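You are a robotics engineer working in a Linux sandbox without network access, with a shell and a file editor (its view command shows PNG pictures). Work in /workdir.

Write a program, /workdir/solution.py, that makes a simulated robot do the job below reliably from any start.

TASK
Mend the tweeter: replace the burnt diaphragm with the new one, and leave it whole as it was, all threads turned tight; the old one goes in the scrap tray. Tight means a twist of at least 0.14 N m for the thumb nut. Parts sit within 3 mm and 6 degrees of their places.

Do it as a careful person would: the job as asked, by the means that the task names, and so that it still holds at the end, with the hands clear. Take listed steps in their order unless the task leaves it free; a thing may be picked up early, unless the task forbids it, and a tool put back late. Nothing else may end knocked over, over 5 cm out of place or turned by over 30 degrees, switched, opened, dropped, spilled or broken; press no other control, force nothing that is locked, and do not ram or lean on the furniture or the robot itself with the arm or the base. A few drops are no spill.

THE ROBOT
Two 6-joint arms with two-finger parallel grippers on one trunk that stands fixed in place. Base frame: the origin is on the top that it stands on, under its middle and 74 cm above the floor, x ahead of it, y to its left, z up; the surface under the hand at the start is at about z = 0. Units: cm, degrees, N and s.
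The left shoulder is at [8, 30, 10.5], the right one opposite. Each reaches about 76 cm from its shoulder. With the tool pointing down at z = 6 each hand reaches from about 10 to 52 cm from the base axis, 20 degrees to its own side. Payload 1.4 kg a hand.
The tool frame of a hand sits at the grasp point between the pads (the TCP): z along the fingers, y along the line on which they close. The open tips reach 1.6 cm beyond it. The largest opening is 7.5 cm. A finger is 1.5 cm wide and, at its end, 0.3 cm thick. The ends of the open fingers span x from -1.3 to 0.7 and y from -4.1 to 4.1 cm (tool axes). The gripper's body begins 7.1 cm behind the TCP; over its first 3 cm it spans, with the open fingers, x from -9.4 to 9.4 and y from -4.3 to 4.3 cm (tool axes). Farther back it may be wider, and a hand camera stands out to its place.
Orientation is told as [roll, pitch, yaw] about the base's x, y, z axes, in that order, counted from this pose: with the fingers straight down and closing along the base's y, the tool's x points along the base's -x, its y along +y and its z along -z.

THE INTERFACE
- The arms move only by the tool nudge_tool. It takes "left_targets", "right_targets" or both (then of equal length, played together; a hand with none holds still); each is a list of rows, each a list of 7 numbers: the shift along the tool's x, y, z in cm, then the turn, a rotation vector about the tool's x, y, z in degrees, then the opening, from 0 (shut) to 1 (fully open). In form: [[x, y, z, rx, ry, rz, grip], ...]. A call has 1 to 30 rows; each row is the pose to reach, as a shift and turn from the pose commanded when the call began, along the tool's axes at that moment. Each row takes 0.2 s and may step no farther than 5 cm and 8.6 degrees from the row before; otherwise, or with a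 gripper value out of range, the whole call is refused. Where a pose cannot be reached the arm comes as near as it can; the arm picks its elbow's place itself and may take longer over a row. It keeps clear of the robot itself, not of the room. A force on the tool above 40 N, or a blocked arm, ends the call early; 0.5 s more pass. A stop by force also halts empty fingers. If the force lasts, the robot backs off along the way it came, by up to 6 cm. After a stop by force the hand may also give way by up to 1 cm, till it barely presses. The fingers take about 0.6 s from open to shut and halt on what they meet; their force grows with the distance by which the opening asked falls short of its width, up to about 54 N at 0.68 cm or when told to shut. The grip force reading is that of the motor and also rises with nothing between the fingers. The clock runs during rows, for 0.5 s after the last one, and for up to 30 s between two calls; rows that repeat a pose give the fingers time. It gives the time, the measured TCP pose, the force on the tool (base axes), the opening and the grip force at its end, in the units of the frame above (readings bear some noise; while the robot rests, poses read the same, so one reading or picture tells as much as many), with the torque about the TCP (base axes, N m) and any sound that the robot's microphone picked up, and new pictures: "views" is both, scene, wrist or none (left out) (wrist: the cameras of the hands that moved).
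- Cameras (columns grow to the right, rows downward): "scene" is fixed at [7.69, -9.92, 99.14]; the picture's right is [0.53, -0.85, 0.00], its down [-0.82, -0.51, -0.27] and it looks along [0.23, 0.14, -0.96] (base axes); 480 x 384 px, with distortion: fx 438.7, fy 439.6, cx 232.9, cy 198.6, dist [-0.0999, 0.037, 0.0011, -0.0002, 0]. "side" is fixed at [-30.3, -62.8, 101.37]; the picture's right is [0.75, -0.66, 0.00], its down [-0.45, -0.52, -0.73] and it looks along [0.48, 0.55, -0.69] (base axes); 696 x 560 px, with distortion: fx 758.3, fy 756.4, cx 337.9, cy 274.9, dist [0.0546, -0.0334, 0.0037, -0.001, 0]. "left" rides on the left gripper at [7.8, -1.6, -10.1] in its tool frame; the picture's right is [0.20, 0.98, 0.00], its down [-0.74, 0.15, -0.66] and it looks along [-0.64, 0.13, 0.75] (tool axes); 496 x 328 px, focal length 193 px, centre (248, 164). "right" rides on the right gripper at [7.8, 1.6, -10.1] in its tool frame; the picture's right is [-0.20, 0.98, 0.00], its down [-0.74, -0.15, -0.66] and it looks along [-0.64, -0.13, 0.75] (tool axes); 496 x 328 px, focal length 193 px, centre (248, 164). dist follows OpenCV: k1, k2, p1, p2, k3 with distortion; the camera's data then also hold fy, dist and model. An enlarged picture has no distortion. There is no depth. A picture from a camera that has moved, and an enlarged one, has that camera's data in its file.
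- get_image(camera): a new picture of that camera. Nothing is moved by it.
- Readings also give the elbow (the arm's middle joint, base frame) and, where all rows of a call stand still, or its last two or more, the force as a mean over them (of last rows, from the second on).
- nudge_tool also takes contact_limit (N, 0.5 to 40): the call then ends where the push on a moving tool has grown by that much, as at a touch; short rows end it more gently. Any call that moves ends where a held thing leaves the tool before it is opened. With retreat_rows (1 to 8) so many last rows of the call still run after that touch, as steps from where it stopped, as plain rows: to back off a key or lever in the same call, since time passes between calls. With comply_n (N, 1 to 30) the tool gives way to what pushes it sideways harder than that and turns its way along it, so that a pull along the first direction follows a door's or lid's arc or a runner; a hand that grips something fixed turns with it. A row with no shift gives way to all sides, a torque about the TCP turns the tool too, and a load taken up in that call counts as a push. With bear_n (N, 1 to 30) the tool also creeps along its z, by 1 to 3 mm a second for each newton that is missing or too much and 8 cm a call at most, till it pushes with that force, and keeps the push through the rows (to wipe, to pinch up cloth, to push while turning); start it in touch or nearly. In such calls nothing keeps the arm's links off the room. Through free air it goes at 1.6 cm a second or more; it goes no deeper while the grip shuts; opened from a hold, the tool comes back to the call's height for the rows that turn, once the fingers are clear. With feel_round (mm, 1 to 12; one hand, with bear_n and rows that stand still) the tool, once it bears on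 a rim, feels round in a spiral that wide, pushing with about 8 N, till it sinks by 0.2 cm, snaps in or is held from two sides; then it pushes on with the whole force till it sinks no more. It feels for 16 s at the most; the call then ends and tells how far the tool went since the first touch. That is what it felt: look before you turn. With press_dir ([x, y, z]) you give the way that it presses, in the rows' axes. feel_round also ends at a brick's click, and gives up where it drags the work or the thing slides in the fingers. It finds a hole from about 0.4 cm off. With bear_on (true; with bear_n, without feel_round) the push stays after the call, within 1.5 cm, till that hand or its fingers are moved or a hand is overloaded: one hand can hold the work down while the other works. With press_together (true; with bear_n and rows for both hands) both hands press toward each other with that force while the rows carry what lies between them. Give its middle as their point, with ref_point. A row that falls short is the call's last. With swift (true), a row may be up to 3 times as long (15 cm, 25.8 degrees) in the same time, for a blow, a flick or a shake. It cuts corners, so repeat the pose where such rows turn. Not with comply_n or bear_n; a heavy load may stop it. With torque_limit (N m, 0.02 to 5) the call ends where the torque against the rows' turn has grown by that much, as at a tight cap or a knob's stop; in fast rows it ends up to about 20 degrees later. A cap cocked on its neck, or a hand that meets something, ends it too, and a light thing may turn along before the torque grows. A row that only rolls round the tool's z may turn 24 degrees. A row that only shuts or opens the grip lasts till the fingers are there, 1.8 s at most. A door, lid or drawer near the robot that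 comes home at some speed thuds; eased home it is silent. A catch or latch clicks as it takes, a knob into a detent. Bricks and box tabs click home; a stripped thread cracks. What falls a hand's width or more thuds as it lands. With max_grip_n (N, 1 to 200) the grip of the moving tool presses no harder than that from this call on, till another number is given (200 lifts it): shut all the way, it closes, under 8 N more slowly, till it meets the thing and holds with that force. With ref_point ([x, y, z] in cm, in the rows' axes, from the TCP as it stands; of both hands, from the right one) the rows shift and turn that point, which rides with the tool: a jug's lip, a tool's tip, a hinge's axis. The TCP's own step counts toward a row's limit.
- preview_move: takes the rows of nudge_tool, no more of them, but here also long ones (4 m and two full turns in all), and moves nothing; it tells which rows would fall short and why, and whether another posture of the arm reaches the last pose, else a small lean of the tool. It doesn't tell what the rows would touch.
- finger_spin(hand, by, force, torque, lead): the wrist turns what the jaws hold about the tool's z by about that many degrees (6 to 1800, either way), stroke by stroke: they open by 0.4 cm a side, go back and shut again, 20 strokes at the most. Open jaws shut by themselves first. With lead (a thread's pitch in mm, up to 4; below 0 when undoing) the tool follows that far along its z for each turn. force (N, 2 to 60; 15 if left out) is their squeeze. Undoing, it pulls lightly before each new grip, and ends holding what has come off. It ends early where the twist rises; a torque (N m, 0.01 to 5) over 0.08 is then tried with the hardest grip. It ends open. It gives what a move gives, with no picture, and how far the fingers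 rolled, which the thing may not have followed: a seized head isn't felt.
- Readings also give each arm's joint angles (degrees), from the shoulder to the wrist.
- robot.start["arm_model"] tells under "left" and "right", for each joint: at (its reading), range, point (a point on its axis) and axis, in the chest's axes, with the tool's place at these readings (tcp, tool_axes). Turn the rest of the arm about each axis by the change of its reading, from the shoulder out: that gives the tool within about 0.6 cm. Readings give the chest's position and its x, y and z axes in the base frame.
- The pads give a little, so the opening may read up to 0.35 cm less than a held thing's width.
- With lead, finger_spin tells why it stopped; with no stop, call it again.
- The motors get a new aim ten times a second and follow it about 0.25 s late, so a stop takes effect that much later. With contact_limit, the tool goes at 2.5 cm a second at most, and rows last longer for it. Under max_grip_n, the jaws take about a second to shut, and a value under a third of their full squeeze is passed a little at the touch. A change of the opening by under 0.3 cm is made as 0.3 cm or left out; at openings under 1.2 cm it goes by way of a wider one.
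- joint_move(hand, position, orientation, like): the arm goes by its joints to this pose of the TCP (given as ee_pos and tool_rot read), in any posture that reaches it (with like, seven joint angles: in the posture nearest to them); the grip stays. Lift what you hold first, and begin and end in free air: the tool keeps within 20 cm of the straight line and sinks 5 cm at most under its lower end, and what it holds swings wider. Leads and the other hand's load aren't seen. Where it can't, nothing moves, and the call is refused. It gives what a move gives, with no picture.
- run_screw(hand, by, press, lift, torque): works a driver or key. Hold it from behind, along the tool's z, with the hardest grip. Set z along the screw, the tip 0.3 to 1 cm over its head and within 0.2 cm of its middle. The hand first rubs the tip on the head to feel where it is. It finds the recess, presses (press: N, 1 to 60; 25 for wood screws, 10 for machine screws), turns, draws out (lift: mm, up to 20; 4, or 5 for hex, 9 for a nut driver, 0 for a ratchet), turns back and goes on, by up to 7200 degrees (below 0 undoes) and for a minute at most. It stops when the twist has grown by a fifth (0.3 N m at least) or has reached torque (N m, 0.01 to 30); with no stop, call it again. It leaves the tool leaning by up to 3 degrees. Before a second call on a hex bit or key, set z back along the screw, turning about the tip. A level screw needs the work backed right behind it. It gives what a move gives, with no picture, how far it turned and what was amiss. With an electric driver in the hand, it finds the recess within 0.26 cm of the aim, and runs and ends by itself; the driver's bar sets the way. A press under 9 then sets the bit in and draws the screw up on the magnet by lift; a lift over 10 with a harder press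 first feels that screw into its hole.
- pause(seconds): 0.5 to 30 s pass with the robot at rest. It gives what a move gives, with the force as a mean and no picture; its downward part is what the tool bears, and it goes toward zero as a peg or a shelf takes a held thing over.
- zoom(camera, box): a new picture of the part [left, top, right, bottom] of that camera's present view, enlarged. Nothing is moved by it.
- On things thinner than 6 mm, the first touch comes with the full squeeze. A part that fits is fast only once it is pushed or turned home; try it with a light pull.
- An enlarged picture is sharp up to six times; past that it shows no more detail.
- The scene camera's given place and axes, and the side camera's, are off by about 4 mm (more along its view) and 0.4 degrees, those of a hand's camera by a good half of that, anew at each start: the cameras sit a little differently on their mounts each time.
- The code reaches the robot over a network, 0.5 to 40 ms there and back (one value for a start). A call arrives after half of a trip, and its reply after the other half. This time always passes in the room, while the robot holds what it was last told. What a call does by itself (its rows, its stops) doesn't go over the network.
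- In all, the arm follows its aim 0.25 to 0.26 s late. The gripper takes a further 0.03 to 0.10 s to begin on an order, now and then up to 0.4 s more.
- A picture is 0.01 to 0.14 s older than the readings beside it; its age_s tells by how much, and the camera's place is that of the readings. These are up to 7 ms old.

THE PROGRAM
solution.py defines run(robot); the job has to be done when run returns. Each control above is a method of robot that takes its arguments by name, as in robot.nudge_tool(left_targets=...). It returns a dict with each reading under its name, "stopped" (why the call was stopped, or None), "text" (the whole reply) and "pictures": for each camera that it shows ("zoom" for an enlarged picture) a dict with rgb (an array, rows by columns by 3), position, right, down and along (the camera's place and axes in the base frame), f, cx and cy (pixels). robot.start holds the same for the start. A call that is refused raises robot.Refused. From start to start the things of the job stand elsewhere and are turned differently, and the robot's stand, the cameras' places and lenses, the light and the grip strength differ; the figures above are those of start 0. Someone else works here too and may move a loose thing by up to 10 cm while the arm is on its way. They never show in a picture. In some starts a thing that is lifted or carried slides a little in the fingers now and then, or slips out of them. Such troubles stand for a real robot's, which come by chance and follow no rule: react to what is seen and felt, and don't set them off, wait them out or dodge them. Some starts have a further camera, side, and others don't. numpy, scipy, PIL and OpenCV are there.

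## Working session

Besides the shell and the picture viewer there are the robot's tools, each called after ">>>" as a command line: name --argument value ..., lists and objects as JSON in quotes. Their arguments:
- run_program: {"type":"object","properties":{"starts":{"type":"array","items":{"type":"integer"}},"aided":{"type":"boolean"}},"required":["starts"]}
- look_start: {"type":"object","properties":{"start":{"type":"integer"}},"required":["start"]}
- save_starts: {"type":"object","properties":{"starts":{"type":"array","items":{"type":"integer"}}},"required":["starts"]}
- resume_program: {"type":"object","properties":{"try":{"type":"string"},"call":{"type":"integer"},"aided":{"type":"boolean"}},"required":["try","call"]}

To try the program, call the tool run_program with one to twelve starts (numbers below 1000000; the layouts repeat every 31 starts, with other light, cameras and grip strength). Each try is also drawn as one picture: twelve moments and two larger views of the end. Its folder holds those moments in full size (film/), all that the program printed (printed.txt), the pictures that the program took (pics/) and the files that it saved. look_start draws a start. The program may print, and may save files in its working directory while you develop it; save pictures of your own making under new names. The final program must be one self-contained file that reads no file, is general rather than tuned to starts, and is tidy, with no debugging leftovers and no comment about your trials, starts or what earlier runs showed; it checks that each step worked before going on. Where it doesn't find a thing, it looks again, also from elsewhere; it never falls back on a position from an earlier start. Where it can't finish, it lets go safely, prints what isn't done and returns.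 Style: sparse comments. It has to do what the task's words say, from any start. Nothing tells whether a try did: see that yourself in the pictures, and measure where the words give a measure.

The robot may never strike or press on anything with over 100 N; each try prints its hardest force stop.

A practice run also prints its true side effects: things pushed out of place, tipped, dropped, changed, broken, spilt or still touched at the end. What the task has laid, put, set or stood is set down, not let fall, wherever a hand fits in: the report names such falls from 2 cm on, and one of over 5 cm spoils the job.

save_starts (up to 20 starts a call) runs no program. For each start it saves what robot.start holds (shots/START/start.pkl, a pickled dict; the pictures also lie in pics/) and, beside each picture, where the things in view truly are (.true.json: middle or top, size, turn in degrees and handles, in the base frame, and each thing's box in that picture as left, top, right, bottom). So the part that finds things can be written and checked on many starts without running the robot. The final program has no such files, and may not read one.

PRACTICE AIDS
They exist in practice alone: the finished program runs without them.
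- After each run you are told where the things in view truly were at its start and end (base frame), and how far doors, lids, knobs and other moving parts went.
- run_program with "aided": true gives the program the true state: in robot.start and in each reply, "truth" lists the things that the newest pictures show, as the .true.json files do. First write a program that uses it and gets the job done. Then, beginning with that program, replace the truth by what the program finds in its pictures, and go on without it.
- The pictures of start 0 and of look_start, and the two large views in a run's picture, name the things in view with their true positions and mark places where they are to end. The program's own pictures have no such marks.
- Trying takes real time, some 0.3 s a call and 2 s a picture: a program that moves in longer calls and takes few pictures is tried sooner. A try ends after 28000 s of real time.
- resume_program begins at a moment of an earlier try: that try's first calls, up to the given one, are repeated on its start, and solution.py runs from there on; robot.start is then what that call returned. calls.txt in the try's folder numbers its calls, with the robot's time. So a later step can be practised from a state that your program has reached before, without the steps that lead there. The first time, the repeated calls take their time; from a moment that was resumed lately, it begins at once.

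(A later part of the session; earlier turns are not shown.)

```bash
cd /workdir && sed -n 1,520p solution.py
```

```text
"""Replace the burnt diaphragm of a horn tweeter. Units: cm, degrees, N."""
from itertools import product

import cv2
import numpy as np


class Trouble(Exception):
    """A step that cannot be completed."""


# ---------------------------------------------------------------- poses

def turn(vec):
    return cv2.Rodrigues(np.radians(np.asarray(vec, float)))[0]


def angles(R):
    axis = np.array([R[2, 1] - R[1, 2], R[0, 2] - R[2, 0], R[1, 0] - R[0, 1]]) / 2
    sin, cos = np.linalg.norm(axis), (np.trace(R) - 1) / 2
    if sin < 1e-6 and cos < 0:
        return np.degrees(cv2.Rodrigues(R)[0].ravel())
    return np.degrees(axis * np.arctan2(sin, cos) / max(sin, 1e-12))


def pose(p=(0, 0, 0), R=None):
    T = np.eye(4)
    T[:3, 3] = p
    if R is not None:
        T[:3, :3] = R
    return T


def inv(T):
    return pose(-T[:3, :3].T @ T[:3, 3], T[:3, :3].T)


def apply(T, points):
    return np.asarray(points, float) @ T[:3, :3].T + T[:3, 3]


def between(A, B):
    """Shift and turn from pose A to pose B, in the outer frame's axes."""
    return np.r_[B[:3, 3] - A[:3, 3], angles(B[:3, :3] @ A[:3, :3].T)]


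def moved(T, step):
    step = np.asarray(step, float)
    return pose(T[:3, 3] + step[:3], turn(step[3:]) @ T[:3, :3] if len(step) > 3 else T[:3, :3])


def raised(T, rise):
    return moved(T, [0, 0, rise])


def upright(p, yaw=0.0):
    return pose(p, turn([0, 0, yaw]))


def downward(yaw, lean=0.0):
    """Tool axes with the fingers down, leant forward about the closing line."""
    return turn([0, 0, yaw]) @ turn([0, -lean, 0]) @ np.diag([-1.0, 1, -1])


def yaw_of(T):
    return np.degrees(np.arctan2(-T[0, 1], T[1, 1]))


def heading_of(T):
    return np.degrees(np.arctan2(T[1, 0] - T[0, 1], T[0, 0] + T[1, 1]))


def tilt_of(T):
    return np.degrees(np.arccos(np.clip(T[2, 2], -1, 1)))


def levelled(T, pivot):
    return upright(apply(T, pivot) - pivot, heading_of(T))


def wrap(angle, period=360.0):
    return (angle + period / 2) % period - period / 2


def length(v):
    return float(np.linalg.norm(v))


class Chain:
    """The joints of one arm."""

    USED = [0, 1, 3, 4, 5, 6]

    def __init__(self, start, side):
        model = start['arm_model'][side]
        chest = pose(start['chest position'], np.array(start['chest axes']).T)
        self.home = np.array(model['at'])[self.USED]
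        self.limits = np.array(model['range'])[self.USED]
        self.points = apply(chest, model['point'])[self.USED]
        axes = np.array(model['axis'])[self.USED] @ chest[:3, :3].T
        self.axes = axes / np.linalg.norm(axes, axis=1, keepdims=True)
        self.tool = chest @ pose(model['tcp'], turn(angles(np.array(model['tool_axes']).T)))
        self.foot = self.points[0, :2]

    def links(self, q):
        """Tool pose, and the axis and a point of each joint."""
        T, axes, points = np.eye(4), [], []
        for axis, point, angle in zip(self.axes, self.points, q - self.home):
            axes.append(T[:3, :3] @ axis)
            points.append(apply(T, point))
            R = turn(axis * angle)
            T = T @ pose(point - R @ point, R)
        return T @ self.tool, np.array(axes), np.array(points)

    def forward(self, q):
        """Tool pose, and its change for each degree of each joint."""
        T, axes, points = self.links(q)
        return T, np.c_[np.radians(np.cross(axes, T[:3, 3] - points)), axes].T

    def solve(self, T):
        q = self.home.copy()
        dx, dy = T[:2, 3] - self.foot
        bearing = np.degrees(np.arctan2(dy, dx))
        q[0] = bearing * np.sign(self.axes[0, 2])
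        q[5] = wrap(yaw_of(T) - bearing) * np.sign(self.axes[5, 2])
        for _ in range(25):
            now, J = self.forward(q)
            miss = between(now, T)
            if length(miss) < 0.01:
                return q
            step = np.linalg.solve(J.T @ J + 1e-4 * np.eye(6), J.T @ miss)
            q = q + step * min(1, 20 / np.abs(step).max())
        return None

    def slack(self, q):
        """Degrees left to the nearest joint stop or to a stretched elbow."""
        if q is None:
            return -99.0
        return min((q - self.limits[:, 0]).min(), (self.limits[:, 1] - q).min(), (q[2] - 33) / 2)


# ---------------------------------------------------------------- shapes
# A shape is a list of upright cylinders: x, y, radius, bottom, top, material.

BLUE, BRASS, RED, PLATE, IRON, STEEL, COPPER, SOOT = range(8)
BOARD_Z, PLATE_Z, BOSS_Z, STUD_Z = 1.1, 6.7, 8.9, 10.0
STUDS = np.array([[4.6 * np.cos(a), 4.6 * np.sin(a), 0] for a in np.radians([0, 120, 240])])


def drum(radius, bottom, top, material, bevel=0.0, at=(0, 0, 0)):
    x, y, z = at
    rows = [[x, y, radius, z + bottom + bevel, z + top - bevel, material]]
    if bevel:
        rows.append([x, y, radius - bevel, z + bottom, z + top, material])
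    return rows


def lifted(shape, at):
    x, y, z = at
    return (np.array(shape) + [x, y, 0, z, z, 0]).tolist()


def shape_points(shape, n=16):
    a = np.linspace(0, 2 * np.pi, n, endpoint=False)
    return np.array([(x + r * np.cos(k), y + r * np.sin(k), z)
                     for x, y, r, bottom, top, *_ in shape for z in (bottom, top) for k in a])


NUT = drum(0.98, 0.45, 1.4, BRASS, 0.05) + drum(0.65, 0, 0.5, BRASS) + drum(0.3, -0.0005, 1.4005, SOOT)
COVER = (drum(3.825, -0.1, 2.25, BLUE, 0.1) + drum(1.5, 2.2, 3.6, BLUE, 0.1) + drum(3.15, -0.101, 0, SOOT)
         + [row for stud in STUDS for row in drum(0.925, -0.05, 2.2, BLUE, 0.05, stud)])
MAGNET = drum(5.565, PLATE_Z - 0.02, PLATE_Z, PLATE) + drum(5.62, 5.9, 6.6, IRON) + drum(5.88, 3.95, 6.0, IRON, 0.1)
POSTS = [row for stud in STUDS for row in drum(0.22, PLATE_Z, STUD_Z, STEEL, 0, stud)]
SEAT = drum(2.35, PLATE_Z, PLATE_Z + 0.003, SOOT)
DIAPHRAGM = drum(2.87, 0, 0.89, RED) + drum(2.27, -0.6, 0.1, COPPER) + drum(1.0, 0.5, 1.3, RED)
TRAY = np.array([12.5, 10.5])
TRAY_FLOOR, TRAY_RIM = 0.4, 2.6
TRAY_BOX = np.array([(x * TRAY[0], y * TRAY[1], z) for x in (-0.5, 0.5) for y in (-0.5, 0.5) for z in (0, TRAY_RIM)])
TRAY_WALLS = [[x, y, 0.45, 0, TRAY_RIM, BRASS] for x in np.linspace(-5.9, 5.9, 13) for y in np.linspace(-4.9, 4.9, 11)
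              if abs(x) > 5.8 or abs(y) > 4.8]
FINGER_EDGES = [((0.57, 0.67, -0.6), (0.57, 0.33, 1.3), 14), ((0.55, 0.25, 1.6), (0.46, 0.02, 1.6), 4),
                ((0.46, 0, 1.5), (-0.51, 0, 1.5), 8), ((-0.51, 0, 1.5), (-2.03, 0, -0.2), 8)]
FINGER_SLICES = [(1.6, -0.5, 0.57, 0.3), (-0.7, -2.5, 0.6, 0.7), (-5.6, -7.0, 1.3, 2.8)]
PALM = [(x, y, z) for x in (-9.6, -2) for y in (-5.2, 5.2) for z in (-5.6, -9)]
TIP = 1.6


# ---------------------------------------------------------------- vision

CELL = 0.25
GRID = np.dstack(np.mgrid[6:62:CELL, -54:54:CELL])
GREY = np.array([1.13, 1.01, 0.86])


def balance(rgb):
    """Gains that take out a camera's colour cast, most of this picture being grey under warm light."""
    rgb = rgb + 3.0
    return GREY / np.median(rgb / rgb.mean(2, keepdims=True), (0, 1))


def tint(image, material):
    """How much each colour looks like that material's."""
    def excess(a, b):
        return (image[..., a] - image[..., b]) / (image[..., a] + image[..., b] + 20)

    if material == RED:
        return excess(0, 1) - excess(1, 2)
    return excess(2, 0) if material == BLUE else excess(1, 2)


def around(point, radius, height=1.0):
    a = np.linspace(0, 2 * np.pi, 8, endpoint=False)
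    return np.asarray(point) + [(radius * np.cos(k), radius * np.sin(k), z) for k in a for z in (-height, height)]


def sample(image, uv, mode=cv2.INTER_LINEAR):
    uv = uv.astype(np.float32)
    return cv2.remap(image, uv[..., 0], uv[..., 1], mode, borderMode=cv2.BORDER_REPLICATE)


def likeliest(results):
    return max(results, key=lambda result: result[1])


def cast(shape, origin, rays):
    """Depth and material (-1 for none) of what each ray meets first."""
    ox, oy = origin[0] - shape[:, 0], origin[1] - shape[:, 1]
    a = (rays[:, :2] ** 2).sum(1, keepdims=True) + 1e-12
    b = rays[:, :1] * ox + rays[:, 1:2] * oy
    disc = b * b - a * (ox * ox + oy * oy - shape[:, 2] ** 2)
    root = np.sqrt(np.maximum(disc, 0))
    dz = np.where(np.abs(rays[:, 2:]) < 1e-9, 1e-9, rays[:, 2:])
    low, high = (shape[:, 3] - origin[2]) / dz, (shape[:, 4] - origin[2]) / dz
    enter = np.maximum((-b - root) / a, np.minimum(low, high))
    leave = np.minimum((-b + root) / a, np.maximum(low, high))
    depth = np.where((disc > 0) & (enter < leave) & (enter > 0), enter, np.inf)
    first, depth = depth.argmin(1), depth.min(1)
    return depth, np.where(np.isfinite(depth), shape[first, 5], -1).astype(int)


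class View:
    """One picture. Poses of shapes are given in the camera's frame."""

    def __init__(self, picture, gains=1):
        self.rgb = picture['rgb']
        self.size = np.array(self.rgb.shape[1::-1])
        self.f = np.array([picture['f'], picture.get('fy', picture['f'])])
        self.centre = np.array([picture['cx'], picture['cy']]) - 0.5
        self.dist = picture.get('dist')
        axes = np.array([picture['right'], picture['down'], picture['along']], float).T
        u, _, vt = np.linalg.svd(axes)
        self.pose = pose(picture['position'], u @ vt)
        self.image = cv2.GaussianBlur(np.float32(self.rgb * gains), (0, 0), 0.9)
        self.hidden = np.zeros(self.rgb.shape[:2], np.uint8)

    def pixels(self, points):
        xy = points[..., :2] / np.maximum(points[..., 2:], 0.5)
        if self.dist is not None:
            k1, k2, p1, p2, k3 = self.dist
            x, y = xy[..., 0], xy[..., 1]
            r2 = np.minimum(x * x + y * y, 2.0)
            gain = 1 + r2 * (k1 + r2 * (k2 + r2 * k3))
            xy = np.stack([x * gain + 2 * p1 * x * y + p2 * (r2 + 2 * x * x),
                           y * gain + 2 * p2 * x * y + p1 * (r2 + 2 * y * y)], -1)
        return xy * self.f + self.centre

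    def rays(self, uv):
        return np.c_[(uv - self.centre) / self.f, np.ones(len(uv))]

    def shows(self, uv, border=3):
        inside = ((uv >= border) & (uv < self.size - 1 - border)).all(-1)
        col, row = np.moveaxis(np.clip(uv, 0, self.size - 1).astype(int), -1, 0)
        return inside & (self.hidden[row, col] == 0)

    def silhouette(self, points):
        hull = cv2.convexHull(np.int32(np.clip(self.pixels(points), -20000, 20000)))
        return cv2.fillConvexPoly(np.zeros_like(self.hidden), hull, 1)

    def hide(self, points, grow=0.0):
        self.hidden |= self.silhouette((points[:, None] + grow * np.r_[np.eye(3), -np.eye(3)]).reshape(-1, 3))

    def hide_shape(self, shape, T, grow=0.2):
        """Mark a shape that stands at T in the base's frame as hiding what lies behind it."""
        for row in shape:
            self.hide(apply(inv(self.pose) @ T, shape_points([row], 24)), grow)

    def outline(self, shape, T, spacing=5):
        """Points of the shape where the material changes as seen from here."""
        eye = inv(T)[:3, 3]
        points, tangents, materials = [], [], []
        for x, y, r, bottom, top, material in shape:
            far = length(eye - [x, y, top])
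            density = self.f[0] / far / spacing
            a = np.linspace(0, 2 * np.pi, int(np.clip(2 * np.pi * r * density, 8, 200)), endpoint=False)
            for z in (bottom, top):
                points.append(np.c_[x + r * np.cos(a), y + r * np.sin(a), 0 * a + z])
                tangents.append(np.c_[-np.sin(a), np.cos(a), 0 * a])
            aside = np.hypot(eye[0] - x, eye[1] - y)
            n = int((top - bottom) * density * aside / far) if aside > 1.05 * r else 0
            for sign in (-1, 1) if n else ():
                a = np.arctan2(eye[1] - y, eye[0] - x) + sign * np.arccos(r / aside)
                z = bottom + (np.arange(n) + 0.5) / n * (top - bottom)
                points.append(np.c_[0 * z + x + r * np.cos(a), 0 * z + y + r * np.sin(a), z])
                tangents.append(np.tile([0, 0, 1.0], (n, 1)))
            materials += [int(material)] * (sum(map(len, points)) - len(materials))
        P, along, own = np.vstack(points), np.vstack(tangents), np.array(materials)
        X = apply(T, P)
        keep = self.shows(self.pixels(X)) & (X[:, 2] > 1)
        P, along, own, X = P[keep], along[keep], own[keep], X[keep]
        uv = self.pixels(X)
        along = self.pixels(apply(T, P + 0.001 * along)) - uv
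        N = along[:, ::-1] * [1, -1] / (np.linalg.norm(along, axis=1, keepdims=True) + 1e-12)
        (da, ma), (db, mb), (_, ma2), (_, mb2) = [
            cast(shape, eye, self.rays(uv + d * N) @ T[:3, :3]) for d in (0.1, -0.1, 2.5, -2.5)]
        flip = (ma == own) & (mb != own)
        N[flip] *= -1
        inner, outer = np.where(flip, ma, mb), np.where(flip, mb, ma)
        near, behind = np.where(flip, da, db), np.where(flip, db, da)
        keep = ((inner == own) & (outer != own) & (ma == ma2) & (mb == mb2)
                & (np.abs(near - X[:, 2]) < 0.8) & (behind > X[:, 2] - 0.05))
        return P[keep], uv[keep], N[keep], own[keep], outer[keep]

    def edges(self, uv, N, own, outer, reach):
        """Offset along each normal to the likeliest edge, and whether there is one."""
        steps = np.arange(-reach - 3, reach + 4.0)
        line = uv[:, None] + steps[:, None] * N[:, None]
        across = (N[:, ::-1] * [1, -1])[:, None]
        profile = sum(sample(self.image, line + k * across) for k in (-1.5, 0, 1.5)) / 3
        a, b = (profile[:, :-6] + profile[:, 1:-5]) / 2, (profile[:, 5:-1] + profile[:, 6:]) / 2
        ratio = np.log((a + 20) / (b + 20))
        score = 0.15 * np.linalg.norm(ratio, axis=2) + 0.6 * ratio.std(2)
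        for material in (RED, BRASS, BLUE):
            drop = tint(a, material) - tint(b, material)
            if material == RED:
                drop = np.where((own == RED)[:, None], np.maximum(2 * drop, -0.12 * ratio.mean(2)), drop)
            score = np.where(((outer == material) & (own != SOOT))[:, None], -drop, score)
            score = np.where((own == material)[:, None], drop, score)
        score = (np.minimum(score, 0.25) + 0.05 * score) * self.shows(line[:, 3:-3], 2)
        rows = np.arange(len(uv))
        best = (score * (1 - 0.3 * (steps[3:-3] / reach) ** 2)).argmax(1)
        change = a[rows, best] - b[rows, best]
        slope = np.maximum(((profile[:, :-1] - profile[:, 1:]) * change[:, None]).sum(2), 0)
        window = best[:, None] + np.arange(6)
        weight = slope[rows[:, None], window] ** 2 + 1e-9
        return (weight * (steps[window] + 0.5)).sum(1) / weight.sum(1), score[rows, best] > 0.05

    def fit(self, shape, T, spread, reaches, pivot=(0, 0, 0), prior=None):
        """Pose at which the shape's outline lies on the picture's edges, and the share that does.

        spread: how far it may be from the prior, along and about the shape's axes.
        """
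        shape = np.array(shape) - [pivot[0], pivot[1], 0, pivot[2], pivot[2], 0]
        prior = (T if prior is None else prior) @ pose(pivot)
        T = T @ pose(pivot)
        stiffness = 3 / np.asarray(spread, float) ** 2
        share = 0.0
        for reach in reaches:
            P, uv, N, own, outer = self.outline(shape, T)
            if len(P) < 12:
                return T @ inv(pose(pivot)), 0.0
            offset, found = self.edges(uv, N, own, outer, reach)
            coloured = (own <= RED) | ((outer >= 0) & (outer <= RED))
            trust = found * np.where(coloured, 1, 0.2 if reach > 5 else 0.6)
            goal = uv + offset[:, None] * N
            for k in range(4):
                X = apply(T, P)
                miss = ((goal - self.pixels(X)) * N).sum(1)
                g = (np.c_[N, -(N * X[:, :2]).sum(1) / X[:, 2]] * self.f[0] / X[:, 2:]) @ T[:3, :3]
                J = np.c_[g, np.radians(np.cross(P, g))]
                weight = trust / (max(0.7, reach / 3 * 0.8 ** k) ** 2 + miss ** 2)
                back = between(np.eye(4), inv(T) @ prior)
                step = np.linalg.solve(J.T @ (weight[:, None] * J) + np.diag(stiffness),
                                       J.T @ (weight * miss) + stiffness * back)
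                T = T @ pose(step[:3], turn(step[3:]))
            share = (found & (np.abs(miss) < 0.6 * reach)).mean()
        return T @ inv(pose(pivot)), share

    def colour_map(self, material):
        level, gain = {BLUE: (-0.025, 12), BRASS: (0.3, 10), RED: (0.06, 15)}[material]
        values = tint(self.image, material)
        if material == RED:
            level = min(level, np.percentile(cv2.blur(values, (7, 7)) - self.hidden, 98.5) - 0.04)
        return np.clip((values - level) * gain, -1, 1) * (self.hidden == 0)

    def slide(self, shape, T, material, reach, pivot=(0, 0, 0), cell=4):
        """The pose shifted across the view to where the shape covers most of its colour."""
        depth = apply(T, pivot)[2]
        n = int(min(reach * self.f[0] / depth, 300) / cell)
        cols, rows = self.size // cell
        y, x = np.mgrid[-n:rows + n, -n:cols + n]
        rays = self.rays(np.c_[x.ravel(), y.ravel()] * cell + (cell - 1) / 2) @ T[:3, :3]
        stencil = cast(np.array(shape), inv(T)[:3, 3], rays)[1].reshape(x.shape) == material
        colour = cv2.resize(np.float32(self.colour_map(material)), (cols, rows), interpolation=cv2.INTER_AREA)
        score = cv2.matchTemplate(np.float32(stencil), colour, cv2.TM_CCORR)
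        row, col = np.unravel_index(score.argmax(), score.shape)
        return moved(T, np.array([n - col, n - row, 0]) * cell * depth / self.f[0])

    def match(self, shape, guesses, material, reach, spread, pivot, slack=0.5):
        """The best fit, in the base's frame, from poses that are known to within reach at their height."""
        results, eye, camera = [], self.pose[:3, 3], inv(self.pose)
        for guess in guesses:
            middle = apply(guess, pivot)
            T = self.slide(shape, camera @ guess, material, reach, pivot) if reach else camera @ guess
            ray = apply(self.pose @ T, pivot) - eye
            T = camera @ moved(guess, eye + ray * (middle[2] - eye[2]) / min(ray[2], -1) - middle)
            scale = self.f[0] / length(ray)
            reaches = np.geomspace(np.clip(slack * scale, 6, 30), np.clip(0.045 * scale, 3, 6), 7).round().astype(int)
            results.append(self.fit(shape, T, spread, reaches, pivot))
        T, share = likeliest(results)
        shown = self.shows(self.pixels(apply(T, shape_points(shape)))).mean()
        return self.pose @ T, share * min(1, shown / 0.7)

    def mirrored(self, T, pivot):
        """The other pose in which a round thing has the same silhouette."""
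        middle = apply(T, pivot)
        ray = middle - self.pose[:3, 3]
        mirror = np.eye(3) - 2 * np.outer(ray, ray) / (ray @ ray)
        return pose(middle, mirror @ T[:3, :3] * [-1, 1, 1]) @ inv(pose(pivot))

    def doubt(self, shape, T):
        """How much it speaks against this pose of a brass part that the picture is not dark at its hole."""
        T = inv(self.pose) @ T
        uv = self.pixels(apply(T, shape_points(shape)))
        uv = np.dstack(np.meshgrid(*np.linspace(uv.min(0), uv.max(0), 48).T)).reshape(-1, 2)
        seen = np.where(self.shows(uv), cast(np.array(shape), inv(T)[:3, 3], self.rays(uv) @ T[:3, :3])[1], -1)
        bright = np.log(sample(self.image, uv[None])[0].sum(1) + 30)
        hole, body = bright[seen == SOOT], bright[seen == BRASS]
        if not (len(hole) and len(body)):
            return 0.0
        return np.clip(0.45 + hole.mean() - body.mean(), 0, 0.5) * min(0.8, 24 * len(hole) / len(body))

    def search(self, shape, guesses, material, pivot):
        """Like match, for a thing in any attitude: the best fit is varied for as long as that helps."""
        best, spread = (None, -1), [1, 1, 1, 12, 12, 12]
        for _ in range(5):
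            fits = [self.match(shape, [guess], material, 2.5, spread, pivot) for guess in guesses]
            if material == BRASS:
                fits += [self.match(shape, guesses[:1], material, reach, spread, pivot) for reach in (1.2, 0.5)]
                twin = self.mirrored(likeliest(fits)[0], pivot)
                fits.append(self.match(shape, [twin], material, 0, spread, pivot, 0.15))
                fits = [(T, share - self.doubt(shape, T)) for T, share in fits]
            fits = [(T, share * (apply(T, pivot)[2] > 0)) for T, share in fits]
            T, share = likeliest(fits)
            if share < best[1] + 0.01:
                break
            best = T, share
            if not 0.35 < share < 0.9:
                break
            guesses = [moved(T @ pose(pivot), [0, 0, z, *tilt]) @ inv(pose(pivot))
                       for z in (-1.2, 0, 1.2) for tilt in 22 * np.r_[np.eye(3), -np.eye(3)]]
        return best

    def shows_inside(self, shape, T, material):
        """Whether the edges of the shape's other materials are where this pose puts them."""
        _, uv, N, own, outer = self.outline(np.array(shape), inv(self.pose) @ T)
        inner = own != material
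        return inner.sum() > 20 and self.edges(uv, N, own, outer, 4)[1][inner].mean() > 0.73

    def from_above(self, z):
        """The picture laid on the bench's grid at this height, and the cells that it shows."""
        X = apply(inv(self.pose), np.dstack([GRID, np.full(GRID.shape[:2], z)]))
        uv = self.pixels(X)
        return sample(self.image, uv), self.shows(uv) & (X[..., 2] > 2)

    def patches(self, material, z, radii, least):
        """Contrast and place of each ring-shaped patch that stands out in this colour from what is around it."""
        inner, outer, around_it = radii
        image, shown = self.from_above(z)
        shown = np.float32(shown)
        values = np.clip(tint(image, material), {BLUE: -0.3, BRASS: 0.1, RED: -0.03}[material], 0.45) * shown
        steps = np.arange(-int(around_it / CELL) - 5, int(around_it / CELL) + 6) * CELL
        r = np.hypot(*np.meshgrid(steps, steps))
        means, enough = [], True
        for area in np.float32([(r >= inner) & (r <= outer), (r > around_it) & (r < around_it + 1.2)]):
            count = cv2.filter2D(shown, -1, area, borderType=cv2.BORDER_CONSTANT)
            means.append(cv2.filter2D(values, -1, area, borderType=cv2.BORDER_CONSTANT) / np.maximum(count, 1))
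            enough = enough & (count > 0.4 * area.sum())
        score, found = (means[0] - means[1]) * enough, []
        while score.max() > least and len(found) < 10:
            cell = np.unravel_index(score.argmax(), score.shape)
            found.append((score[cell], np.r_[GRID[cell], z]))
            score[np.linalg.norm(GRID - GRID[cell], axis=2) < around_it + 1.2] = 0
        return found

    def fill(self, corners, T, material):
        """The pose, moved on the bench till the box covers most of this colour; how much, and the share that has it."""
        colour, camera = np.maximum(self.colour_map(material), -0.3), inv(self.pose)

        def inside(T):
            return colour[self.silhouette(apply(camera @ T, corners)) > self.hidden]

        for size in (2, 1, 0.5, 0.2):
            steps = size * np.array([(x, y, 0, 0, 0, 8 * yaw) for x, y, yaw in product((0, -1, 1), repeat=3)])
            for _ in range(8):
                gains = [inside(moved(T, step)).sum() - 8 * np.count_nonzero(step) for step in steps]
                if not np.argmax(gains):
                    break
                T = moved(T, steps[np.argmax(gains)])
        whole = cv2.contourArea(cv2.convexHull(np.float32(self.pixels(apply(camera @ T, corners)))))
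        return T, inside(T).sum() / whole, (inside(T) > 0).sum() / max(len(inside(T)), 0.3 * whole)

    def like(self, sample_cells):
        """The cells of the board's level that have the colour of these, and those that are shown."""
        image, shown = self.from_above(BOARD_Z)
        if (shown & sample_cells).sum() < 100:
            return shown & False, shown & False
        colour = np.dstack([tint(image, BLUE), tint(image, RED)])
        alike = np.abs(colour - np.median(colour[shown & sample_cells], 0)) < [0.09, 0.06]
        return shown & alike.all(2), shown


# ---------------------------------------------------------------- arms

MOUNTS = {'left': pose([7.83, -1.62, -10.07], turn([-34.345, -27.975, 74.704])),
          'right': pose([7.82, 1.62, -10.07], turn([-29.494, -36.257, 96.824]))}
OPEN = 7.5


class Rig:
    """The robot with its latest readings."""
```

```bash
cd /workdir && sed -n 520,865p solution.py
```

```text
    """The robot with its latest readings."""

    def __init__(self, robot):
        self.robot = robot
        self.state = robot.start
        self.lenses = {name: View(picture) for name, picture in robot.start['pictures'].items()}
        self.gains = {name: balance(lens.rgb) for name, lens in self.lenses.items()}

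    def call(self, name, **args):
        try:
            self.state = getattr(self.robot, name)(**args)
        except self.robot.Refused as refusal:
            raise Trouble(f'a move was refused: {refusal}') from refusal
        return self.state

    def picture(self, camera):
        return View(self.robot.get_image(camera=camera)['pictures'][camera], self.gains[camera])

    def enlarge(self, camera, points):
        """An enlarged picture that holds these points of the camera's frame."""
        lens = self.lenses[camera]
        uv = np.clip(lens.pixels(np.asarray(points, float)), 0, lens.size)
        size = lens.size * np.clip(((uv.max(0) - uv.min(0)) / lens.size).max(), 1 / 6, 0.98)
        corner = np.clip((uv.max(0) + uv.min(0) - size) / 2, 0, lens.size - size)
        box = [int(k) for k in (*corner, *(corner + size))]
        return View(self.robot.zoom(camera=camera, box=box)['pictures']['zoom'], self.gains[camera])


class FixedCamera:
    def __init__(self, rig, name, arms):
        self.rig, self.name, self.arms = rig, name, arms

    def look(self, points=None):
        """A picture of these points, the arms marked as hiding what lies behind them."""
        view = (self.rig.picture(self.name) if points is None
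                else self.rig.enlarge(self.name, apply(inv(self.rig.lenses[self.name].pose), points)))
        for arm in self.arms:
            T, _, joints = arm.chain.links(arm.joints)
            balls = [np.r_[around(joint, 6.5, 3.5), around(joint, 3.5, 6.5)] for joint in joints]
            for a, b in zip(balls, [*balls[1:], apply(T, hand_points(OPEN))]):
                view.hide(apply(inv(view.pose), np.r_[a, b]))
        return view


class Arm:
    """One arm. Its poses are true ones: the readings, corrected by what its camera has seen."""

    def __init__(self, rig, side):
        self.rig, self.side = rig, side
        self.chain = Chain(rig.robot.start, side)
        self.mount = MOUNTS[side]
        self.state, self.reading = None, None
        self.bias = (rig.lenses[side].pose @ inv(self.mount))[:3, 3] - self.value('ee_pos')
        self.opening = OPEN
        self.sightings = []
        self.error = np.zeros(9)
        self.rest = np.zeros(6)
        self.calibrated = False
        self.load, self.grip = None, 0.0

    def value(self, name):
        return np.array(self.rig.state[f'{self.side}_{name}'], float)

    @property
    def gap(self):
        return float(self.value('finger_gap'))

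    @property
    def joints(self):
        return self.value('joint angles')[Chain.USED]

    @property
    def read(self):
        if self.state is not self.rig.state:
            roll, pitch, yaw = self.value('tool_rot')
            R = turn([0, 0, yaw]) @ turn([0, pitch, 0]) @ turn([roll, 0, 0]) @ downward(0)
            self.state, self.reading = self.rig.state, pose(self.value('ee_pos') + self.bias, R)
        return self.reading

    def modelled(self, q, error):
        """True minus read pose, from the joints' zero errors and a shift of the arm's foot."""
        miss = between(self.chain.forward(q)[0], self.chain.forward(q + error[:6])[0])
        return miss + np.r_[error[6:], 0, 0, 0]

    def offset(self, q):
        miss = self.modelled(q, self.error)
        if self.sightings:
            apart = (q - self.sightings[-1][0]) / [15, 15, 15, 20, 20, 70]
            miss = miss + self.rest * np.exp(-apart @ apart)
        return miss

    @property
    def pose(self):
        return moved(self.read, self.offset(self.joints))

    @property
    def eye(self):
        return self.pose @ self.mount

    def learn(self, true):
        """Take in a true pose that was seen at the present readings."""
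        q, miss = self.joints, between(self.read, true)
        self.sightings = [s for s in self.sightings if np.abs(s[0] - q).max() > 4] + [(q, miss)]
        weight = 1 / np.array([0.1, 0.1, 0.1, 0.35, 0.35, 0.3])
        for _ in range(2):
            rows = [np.diag(1 / np.array([1.5, 1.2, 1.2, 2.5, 2.5, 3, 0.6, 0.6, 0.4]))]
            sides = [-rows[0] @ self.error]
            for at, seen in self.sightings:
                J = self.chain.forward(at + self.error[:6])[1]
                rows.append(weight[:, None] * np.c_[J, np.eye(6)[:, :3]])
                sides.append(weight * (seen - self.modelled(at, self.error)))
            self.error = self.error + np.linalg.lstsq(np.vstack(rows), np.concatenate(sides), rcond=None)[0]
        self.rest = miss - self.modelled(q, self.error)

    def joints_for(self, T):
        q = self.chain.solve(moved(T, -self.error[6:]))
        return None if q is None else q - self.error[:6]

    def slack(self, T):
        return self.chain.slack(self.joints_for(T))

    def wrist(self, T):
        """Points along the motor that stands out from the wrist."""
        _, axes, points = self.chain.links(self.joints_for(T))
        outward = axes[4] * np.sign(axes[4, :2] @ (points[4, :2] - self.chain.foot))
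        return points[4] + np.outer([0, 3, 6], outward)

    def pose_for(self, q):
        return moved(self.chain.forward(q + self.error[:6])[0], self.error[6:])

    def reading_for(self, T):
        q = self.joints_for(T)
        return moved(T, -self.offset(self.joints if q is None else q))

    def bearing(self, point):
        dx, dy = point[:2] - self.chain.foot
        return np.degrees(np.arctan2(dy, dx))

    def play(self, steps, openings=(), **options):
        """Rows of shift and turn in the base's axes, from where the hand is. Tells what stopped them."""
        R, rows = self.read[:3, :3], []
        for k, step in enumerate(steps):
            self.opening = openings[k] if k < len(openings) else self.opening
            rows.append([*map(float, np.r_[step[:3] @ R, step[3:] @ R]), float(self.opening / OPEN)])
        stopped = self.rig.call('nudge_tool', views='none', **{f'{self.side}_targets': rows}, **options)['stopped']
        if self.load and (stopped or self.gap < self.grip - 0.4):
            self.rig.call('pause', seconds=1.0)
            if self.gap < max(0.6, self.grip - 1.2):
                part, self.load = self.load, None
                part.lose(self.pose @ part.held)
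                raise Trouble(f'the {part.name} slipped out of the fingers')
        return stopped

    def follow(self, path, openings=(), **options):
        """Along these poses, the first of which is taken to be the present one."""
        readings = [self.reading_for(T) for T in path]
        return self.play([between(readings[0], T) for T in readings[1:]], openings, **options)

    def shift(self, step, pace=2.0, **options):
        step = np.r_[step, np.zeros(6 - len(step))]
        rows = int(max(length(step[:3]) / pace, length(step[3:]) / 8)) + 1
        calls = (rows - 1) // 20 + 1
        n = -(-rows // calls)
        return any(self.play([step / calls * k / n for k in range(1, n + 1)], **options) for _ in range(calls))

    def settle(self, goal, within=0.08, turned=0.6, tries=5, pace=2.0):
        """Straight to a pose, corrected until the hand rests there."""
        force = self.value('force')
        for _ in range(tries):
            miss = between(self.pose, goal)
            if length(miss[:3]) < within and length(miss[3:]) < turned:
                return
            stopped = self.shift(miss, pace, contact_limit=18)
            left = length(between(self.pose, goal)[:3])
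            pressed = length(self.value('force') - force) > 16
            if left > max(0.6 * length(miss[:3]), within if pressed else 0.45):
                if not stopped:
                    self.shift(-miss, pace)
                raise Trouble('the hand is blocked')

    def rise(self, height, pace):
        """Straight up, as far as the arm reaches."""
        while height > 0.3 and self.slack(raised(self.pose, height)) < 0:
            height -= 0.3
        self.shift([0, 0, height], pace)

    def press(self, force, rows=3, **options):
        """Straight down until the hand bears with this force."""
        down = [float(k) for k in -self.pose[2, :3]]
        return self.play([np.zeros(6)] * rows, bear_n=force, press_dir=down, **options)

    def fingers(self, opening, **options):
        self.play([np.zeros(6)] * 2, [opening], **options)
        return self.gap

    def look(self, points=None, at_load=False):
        """A picture of these points, the hand and its load marked as hiding what lies behind them."""
        view = (self.rig.picture(self.side) if points is None
                else self.rig.enlarge(self.side, apply(inv(self.eye), points)))
        self.state, self.reading = self.rig.state, view.pose @ inv(MOUNTS[self.side])
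        for sign in (-1, 1):
            slices = [[(x, sign * (self.gap / 2 + y), z) for x in (far, near) for y in (0, thick)]
                      for z, far, near, thick in FINGER_SLICES]
            for a, b in zip(slices, slices[1:]):
                view.hide(apply(inv(self.mount), a + b), 0.12)
        view.hide(apply(inv(self.mount), PALM), 0.12)
        view.pose = self.eye
        if self.load and not at_load:
            view.hide_shape(self.load.shape, self.pose @ self.load.held)
        return view

    def find_fingertips(self):
        """Correct the camera's place on the hand by the outlines of the open fingers."""
        if self.calibrated:
            return True
        to_camera = inv(MOUNTS[self.side])
        points = np.vstack([np.linspace(a, b, n + 2)[1:-1] for a, b, n in FINGER_EDGES]) + [0, self.gap / 2, 0]
        along = np.vstack([np.tile(np.subtract(b, a), (n, 1)) for a, b, n in FINGER_EDGES])
        shifts = np.mgrid[-0.7:0.7:0.03, -0.7:0.7:0.03, -1:1:0.1].reshape(3, 20, -1).T
        fingers, score = [], 0
        for sign in (-1, 1):
            X = apply(to_camera, points * [1, sign, 1])
            view = self.rig.enlarge(self.side, np.r_[X + 0.6, X - 0.6])
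            N = view.pixels(X + 0.001 * (along * [1, sign, 1]) @ to_camera[:3, :3].T) - view.pixels(X)
            N = sign * N[:, ::-1] * [-1, 1] / np.linalg.norm(N, axis=1, keepdims=True)
            bright = np.log(view.image.max(2) + 10)
            slope = np.dstack([cv2.Sobel(bright, cv2.CV_32F, 1, 0), cv2.Sobel(bright, cv2.CV_32F, 0, 1)]) / 8
            blurred = cv2.GaussianBlur(slope, (0, 0), 2)
            for point, normal in zip(X, N):
                score = score + np.clip(sample(blurred, view.pixels(point + shifts)) @ normal, -0.03, 0.03)
            fingers.append((view, X, N, slope))
        shift = shifts.reshape(-1, 3)[score.argmax()]
        for reach in (9, 7, 7):
            steps = np.arange(-reach, reach + 0.1, 0.25)
            rows, misses, found = [], [], []
            for view, X, N, slope in fingers:
                X = X + shift
                rise = (sample(slope, view.pixels(X)[:, None] + steps[:, None] * N[:, None]) * N[:, None]).sum(2)
                rows.append(np.c_[N, -(N * X[:, :2]).sum(1) / X[:, 2]] * view.f[0] / X[:, 2:])
                misses.append(steps[rise.argmax(1)])
                found.append(rise.max(1) > 0.015)
            J, miss, found = np.vstack(rows), np.concatenate(misses), np.concatenate(found)
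            step = np.zeros(3)
            for _ in range(5):
                weight = found / ((reach / 4) ** 2 + (miss - J @ step) ** 2)
                step = np.linalg.solve(J.T @ (weight[:, None] * J) + np.eye(3), J.T @ (weight * miss))
            shift += step
        share = (found & (np.abs(miss) < 3.5)).reshape(2, -1).mean(1).min()
        if share > 0.6 and length(shift) < 1.3:
            self.mount = inv(moved(to_camera, shift))
            self.calibrated = True
        return self.calibrated


# ---------------------------------------------------------------- room to move

def block(x, y, z, spacing):
    axes = [np.linspace(a, b, int((b - a) / spacing) + 2) for a, b in (x, y, z)]
    grid = np.stack(np.meshgrid(*axes), -1).reshape(-1, 3)
    return grid[((grid == grid.min(0)) | (grid == grid.max(0))).any(1)]


def finger_points():
    points = []
    for a, b, n in zip(FINGER_SLICES, FINGER_SLICES[1:], (7, 9)):
        for z, far, near, thick in np.linspace(a, b, n):
            points += [(x, y, z) for x in np.linspace(far, near, 7) for y in (0, thick)]
    return np.array(points)


LOOSE_Z = 4.2
FINGER = finger_points()
BODY = np.r_[block((-9.4, 1.5), (-4.5, 4.5), (-13, -5.6), 2), block((6, 9.5), (-3.3, 3.3), (-12, -8.3), 1.7)]


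def hand_points(gap):
    finger = FINGER + [0, gap / 2, 0]
    return np.r_[finger, finger * [1, -1, 1], BODY]


def distance(points, drums):
    """Least distance from the points to these upright cylinders."""
    aside = np.hypot(points[:, :1] - drums[:, 0], points[:, 1:2] - drums[:, 1]) - drums[:, 2]
    above = points[:, 2:] - drums[:, 4]
    return float(np.where((aside > 0) & (above > 0), np.hypot(aside, above), np.maximum(aside, above)).min())


def in_sight(eye, point, drums):
    """How far the line from a camera to the point stays from these cylinders."""
    return distance(np.linspace(point, eye[:3, 3], 25)[2:], drums)


def placed(shape, T):
    """Upright cylinders that hold the shape where it stands."""
    shape = np.array(shape, float)
    ends = np.stack([apply(T, shape[:, [0, 1, k]]) for k in (3, 4)])
    radius = np.hypot(shape[:, 2], np.linalg.norm(ends[1, :, :2] - ends[0, :, :2], axis=1) / 2)
    rise = shape[:, 2] * np.hypot(T[2, 0], T[2, 1])
    return np.c_[ends.mean(0)[:, :2], radius, ends[..., 2].min(0) - rise, ends[..., 2].max(0) + rise]


def within_reach(arm, T):
    """The pose, leant outward as far as the arm needs."""
    out = np.radians(arm.bearing(T[:3, 3]))
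    for lean in range(0, 45, 3):
        leant = moved(T, [0, 0, 0, lean * np.sin(out), -lean * np.cos(out), 0])
        if arm.slack(leant) > 2:
            return leant
    return None


def line(A, B, pace):
    step = between(A, B)
    n = int(max(length(step[:3]) / pace, length(step[3:]) / 7.5)) + 1
    return [moved(A, step * k / n) for k in range(1, n + 1)]


def route(arm, goal, room, pace):
    """Poses to the goal by the lowest way that is free and passes over all loose things."""
    start = arm.pose
    margin = min(1.0, room(start), room(goal)) - 0.2
    for height in np.arange(min(start[2, 3], goal[2, 3]), 32, 0.75):
        a, b = [T if T[2, 3] >= height else within_reach(arm, raised(T, height - T[2, 3])) for T in (start, goal)]
        if a is None or b is None or min(room(a, LOOSE_Z), room(b, LOOSE_Z)) < 1.2:
            continue
        qa, qb = arm.joints_for(a), arm.joints_for(b)
        if qa is None or qb is None:
            continue
        middle = [arm.pose_for(q) for q in np.linspace(qa, qb, len(line(a, b, 0.8 * pace)) + 1)]
        if any(room(T, LOOSE_Z) < 1.1 for T in middle):
            continue
        knots = [start, *middle, goal]
        path = [T for A, B in zip(knots, knots[1:]) if length(between(A, B)) > 0.05 for T in line(A, B, pace)]
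        if all(room(T) >= margin for T in path):
            path = [start, *path[:-1]]
            return [*path, *line(path[-1], goal, 1.2), goal, goal]
    return None


# ---------------------------------------------------------------- parts

PITCH, THREAD = 0.08, 0.5
LEANS, LOW_LEANS = (-4, 0, 2, 4, 7, 10, 15, 20, 25, 30, 36), range(-30, 41, 10)
PADS = np.array([0, 0, TIP - 0.45])
```

```bash
cd /workdir && sed -n 1,225p src/f_bench.py | grep -v '#DEV$'
```

```text
# ---------------------------------------------------------------- the bench

class Bench:
    """What is known of the things on the bench, and the ways between them."""

    def __init__(self, robot):
        self.rig = Rig(robot)
        self.arms = [Arm(self.rig, side) for side in MOUNTS]
        self.cameras = [FixedCamera(self.rig, name, self.arms) for name in self.rig.lenses if name not in MOUNTS]
        self.old, self.new = diaphragm('burnt diaphragm'), diaphragm('new diaphragm')
        self.new.lose(None)
        self.cover, self.nuts = back_cover(), [thumb_nut(k) for k in range(3)]
        self.parts = [self.old, self.new, self.cover, *self.nuts]
        self.tweeter, self.located, self.tray = pose(), False, None
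        self.bare, self.far_edge = np.zeros(GRID.shape[:2], bool), np.inf
        self.fixtures = drum(8, 0, 20, IRON) + [drum(7, 0, 22, IRON, 0, (*arm.chain.foot, 0))[0] for arm in self.arms]
        self.active = self.main = self.arms[0]
        self.scrapped = self.inspected = False

    def home(self, part):
        return self.tweeter @ part.seat

    def on_tweeter(self, part):
        return part.pose is not None and apply(part.pose, part.points)[:, 2].max() > PLATE_Z

    def in_tray(self, part, margin=1.5):
        if part.pose is None or self.tray is None:
            return False
        x, y, z = apply(inv(self.tray) @ part.pose, part.pivot)
        return bool((np.abs([x, y]) < TRAY / 2 - margin).all() and z < TRAY_RIM)

    def nearest(self, point):
        return sorted(self.arms, key=lambda arm: length(arm.chain.foot - point[:2]))

    def shape(self):
        """The tweeter with the parts that are on it."""
        shape = MAGNET + SEAT + POSTS
        for part in self.parts:
            if part.mounted:
                shape = shape + lifted(part.shape, (inv(self.tweeter) @ part.pose)[:3, 3])
        return shape

    def obstacles(self, skip=None):
        things = [(self.fixtures, pose()), (MAGNET + POSTS, self.tweeter), (TRAY_WALLS, self.tray)]
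        things += [(part.shape, part.pose) for part in self.parts if part is not skip]
        if self.cover.pose is None and self.cover.held is None:
            things.append((drum(6, 0, 13.8, BLUE), self.tweeter))
        return np.vstack([placed(shape, T) for shape, T in things if T is not None])

    def bulky(self, skip=None):
        return np.array([row for row in self.obstacles(skip) if row[2] > 0.35])

    def room(self, gap, load=None, skip=None, level=-np.inf):
        """A function that tells the hand's clearance. The fingers may come near what is below level."""
        drums, cloud = self.obstacles(skip), hand_points(gap)
        high = drums[drums[:, 4] > level]
        if load is not None:
            cloud = np.r_[apply(load.held, load.points), cloud]

        def clearance(T, floor=BOARD_Z):
            points = apply(T, cloud)
            body = points[-len(BODY):]
            behind_board = (self.far_edge + 0.8 + 0.55 * points[:, 2] - points[:, 0]).min()
            lowest = (body if level > -np.inf else points)[:, 2].min()
            return min(distance(points, high), distance(body, drums), lowest - floor, behind_board)
        return clearance

    def travel(self, arm, goal):
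        path = route(arm, goal, self.room(arm.gap, arm.load), 2.5 if arm.load else 3.5)
        if path is None:
            raise Trouble('there is no free way for the hand')
        for k in range(0, len(path) - 1, 28):
            if arm.follow(path[k:k + 29]):
                raise Trouble('the hand was stopped on its way')

    def aloft(self, arm, bearing, radius, z):
        """Take the hand to this place around the arm's foot; bearing counts outward."""
        bearing = bearing * np.sign(arm.chain.foot[1])
        place = np.r_[arm.chain.foot, z] + turn([0, 0, bearing]) @ [radius, 0, 0]
        goal = within_reach(arm, pose(place, downward(bearing, 15)))
        if length(between(arm.pose, goal)[:3]) > 4:
            self.travel(arm, goal)

    def retire(self, arm):
        self.aloft(arm, 60, 32, 15)

    def wake(self, arm):
        if arm is not self.active:
            self.retire(self.active)
            self.active = arm

    def face(self, arm, point, aside=0, free=-np.inf):
        """Bring the hand's camera near this point, if it can get there and look this far past all other things."""
        room, drums = self.room(arm.gap, arm.load), self.bulky()
        for far, lean in ((far, lean) for far in (8.5, 11, 14) for lean in range(10, 61, 5)):
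            R = downward(arm.bearing(point) + aside, lean)
            T = pose(point - far * R[:, 2], R)
            if arm.slack(T) > 4 and room(T) > 3.5 and in_sight(T @ arm.mount, point, drums) > free:
                self.wake(arm)
                self.travel(arm, T)
                return True
        return False


class Eyes(Bench):
    """Finding things and measuring where they are."""

    def surveys(self):
        """Cameras that overlook the bench: the fixed ones, then each hand's from several places."""
        for arm in self.arms:
            self.retire(arm)
        yield self.cameras
        for arm in sorted(self.arms, key=lambda arm: arm is not self.active):
            for bearing in (-50, -20, 10):
                self.wake(arm)
                self.aloft(arm, bearing, 22, 20)
                yield [arm]
            for aside in (70, -70) if self.located else ():
                if self.face(arm, apply(self.tweeter, [0, 0, 9]), aside):
                    yield [arm]

    def candidates(self, material, heights, radii, least, near=None, hidden=()):
        """Camera and place of each patch that may be the thing. heights: on the board, then on the tweeter."""
        tried = []
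        for eyes in self.surveys():
            found = []
            for eye in eyes:
                view = eye.look()
                for view in [view] if near is None or eye in self.arms else [view, eye.look(around(near, 13, 4))]:
                    for shape, T in hidden:
                        view.hide_shape(shape, T, 0.5 if eye in self.arms else 0.9)
                    found += [(contrast, point, eye) for z in heights
                              for contrast, point in view.patches(material, z, radii, least)
                              if point[0] < self.far_edge + 2.5
                              and (z == heights[0] or length(point[:2] - self.tweeter[:2, 3]) < 7)]
            before = len(tried)
            for _, point, eye in sorted(found, key=lambda patch: -patch[0]):
                if len(tried) < before + 4 and sum(length(point - other) < 2 for other in tried) < 2:
                    tried.append(point)
                    yield eye, point

    def find_tweeter(self):
        radius, z, reach = (3.6, 9.0, 2.5) if self.cover.mounted else (5.2, PLATE_Z, 0)
        for eye, point in self.candidates(BLUE, [z], (0, radius, radius + 1.2), 0.12):
            view = eye.look(around(point, 8, 3))
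            guesses = [upright(point * [1, 1, 0], heading_of(self.tweeter) + yaw) for yaw in (0, 30, 60, -30)]
            T, share = view.match(self.shape(), guesses, BLUE, reach, [1, 1, 0.05, 0.2, 0.2, 15], (0, 0, 8), 1.0)
            if share > 0.5:
                break
        else:
            raise Trouble('the tweeter is nowhere to be seen')
        T = upright(T[:3, 3] * [1, 1, 0], heading_of(T))
        for part in self.parts:
            if part.mounted:
                part.pose = T @ inv(self.tweeter) @ part.pose
        self.tweeter, self.located, self.main = T, True, self.nearest(T[:3, 3])[0]
        self.bare[:] = False
        for eye in self.cameras:
            self.map_board(eye)

    def map_board(self, eye):
        """Add what this camera shows of the bare board around the tweeter."""
        view = eye.look()
        view.hide_shape(self.shape(), self.tweeter)
        beside = np.abs(np.linalg.norm(GRID - self.tweeter[:2, 3], axis=2) - 10) < 3
        bare = cv2.morphologyEx(np.uint8(view.like(beside)[0]), cv2.MORPH_OPEN, np.ones((5, 5))) | self.bare
        regions = cv2.connectedComponents(bare)[1]
        self.bare = regions == 1 + np.bincount(regions[beside], minlength=2)[1:].argmax()
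        if self.bare.sum() * CELL ** 2 > 300:
            self.far_edge = max(np.percentile(GRID[self.bare][:, 0], 99.5), self.tweeter[0, 3] + 9)

    def rule_out(self, point, radius, cells=True):
        self.bare &= ~(cells & (np.linalg.norm(GRID - point[:2], axis=2) < radius))

    def is_bare(self, arm, point, radius):
        """Look whether the board is still bare around this point."""
        view = arm.look()
        view.hide_shape(self.shape(), self.tweeter)
        alike, shown = view.like(self.bare)
        near = np.linalg.norm(GRID - point[:2], axis=2) < radius
        covered = cv2.morphologyEx(np.uint8(self.bare & shown & ~alike), cv2.MORPH_OPEN, np.ones((3, 3))) > 0
        if (covered & near).sum() * CELL ** 2 < 0.8:
            return True
        self.rule_out(point, radius + 4, covered)
        return False

    def see_tray(self, eye, guesses):
        """Look for the tray near these poses."""
        view = eye.look()
        if self.old.pose is not None:
            view.hide_shape(self.old.shape, self.old.pose)
        T, _, share = likeliest(view.fill(TRAY_BOX, T, BRASS) for T in guesses)
        self.tray = T if share > 0.6 else None
        return self.tray is not None

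    def find_tray(self):
        for eye, point in self.candidates(BRASS, [BOARD_Z + 1.7], (0, 5, 8), 0.1):
            if self.see_tray(eye, [upright([*point[:2], BOARD_Z], yaw) for yaw in (0, 45, 90, 135)]):
                return
        raise Trouble('the scrap tray is nowhere to be seen')

    def whereabouts(self, part, hidden):
        """Places where a lost part may lie; the last is behind the tweeter, where the cameras see least."""
        middle = part.pivot[2] - part.points[:, 2].min()
        near = None if part.last is None else np.r_[part.last[:2, 3], BOARD_Z + middle]
        if near is not None and length(near[:2] - self.home(part)[:2, 3]) < 1.5:
            yield apply(self.home(part), part.pivot)
        elif near is not None and part.last[2, 3] < LOOSE_Z:
            yield near
        heights = [BOARD_Z + middle, PLATE_Z + middle]
        for _, point in self.candidates(part.material, heights, part.patch, 0.05, near, hidden):
            yield point
        if part in self.nuts:
            yield self.tweeter[:3, 3] + [7.5, 0, heights[0]]

    def find(self, part):
        """Look for a loose part, and tell it from other things by a close picture."""
```

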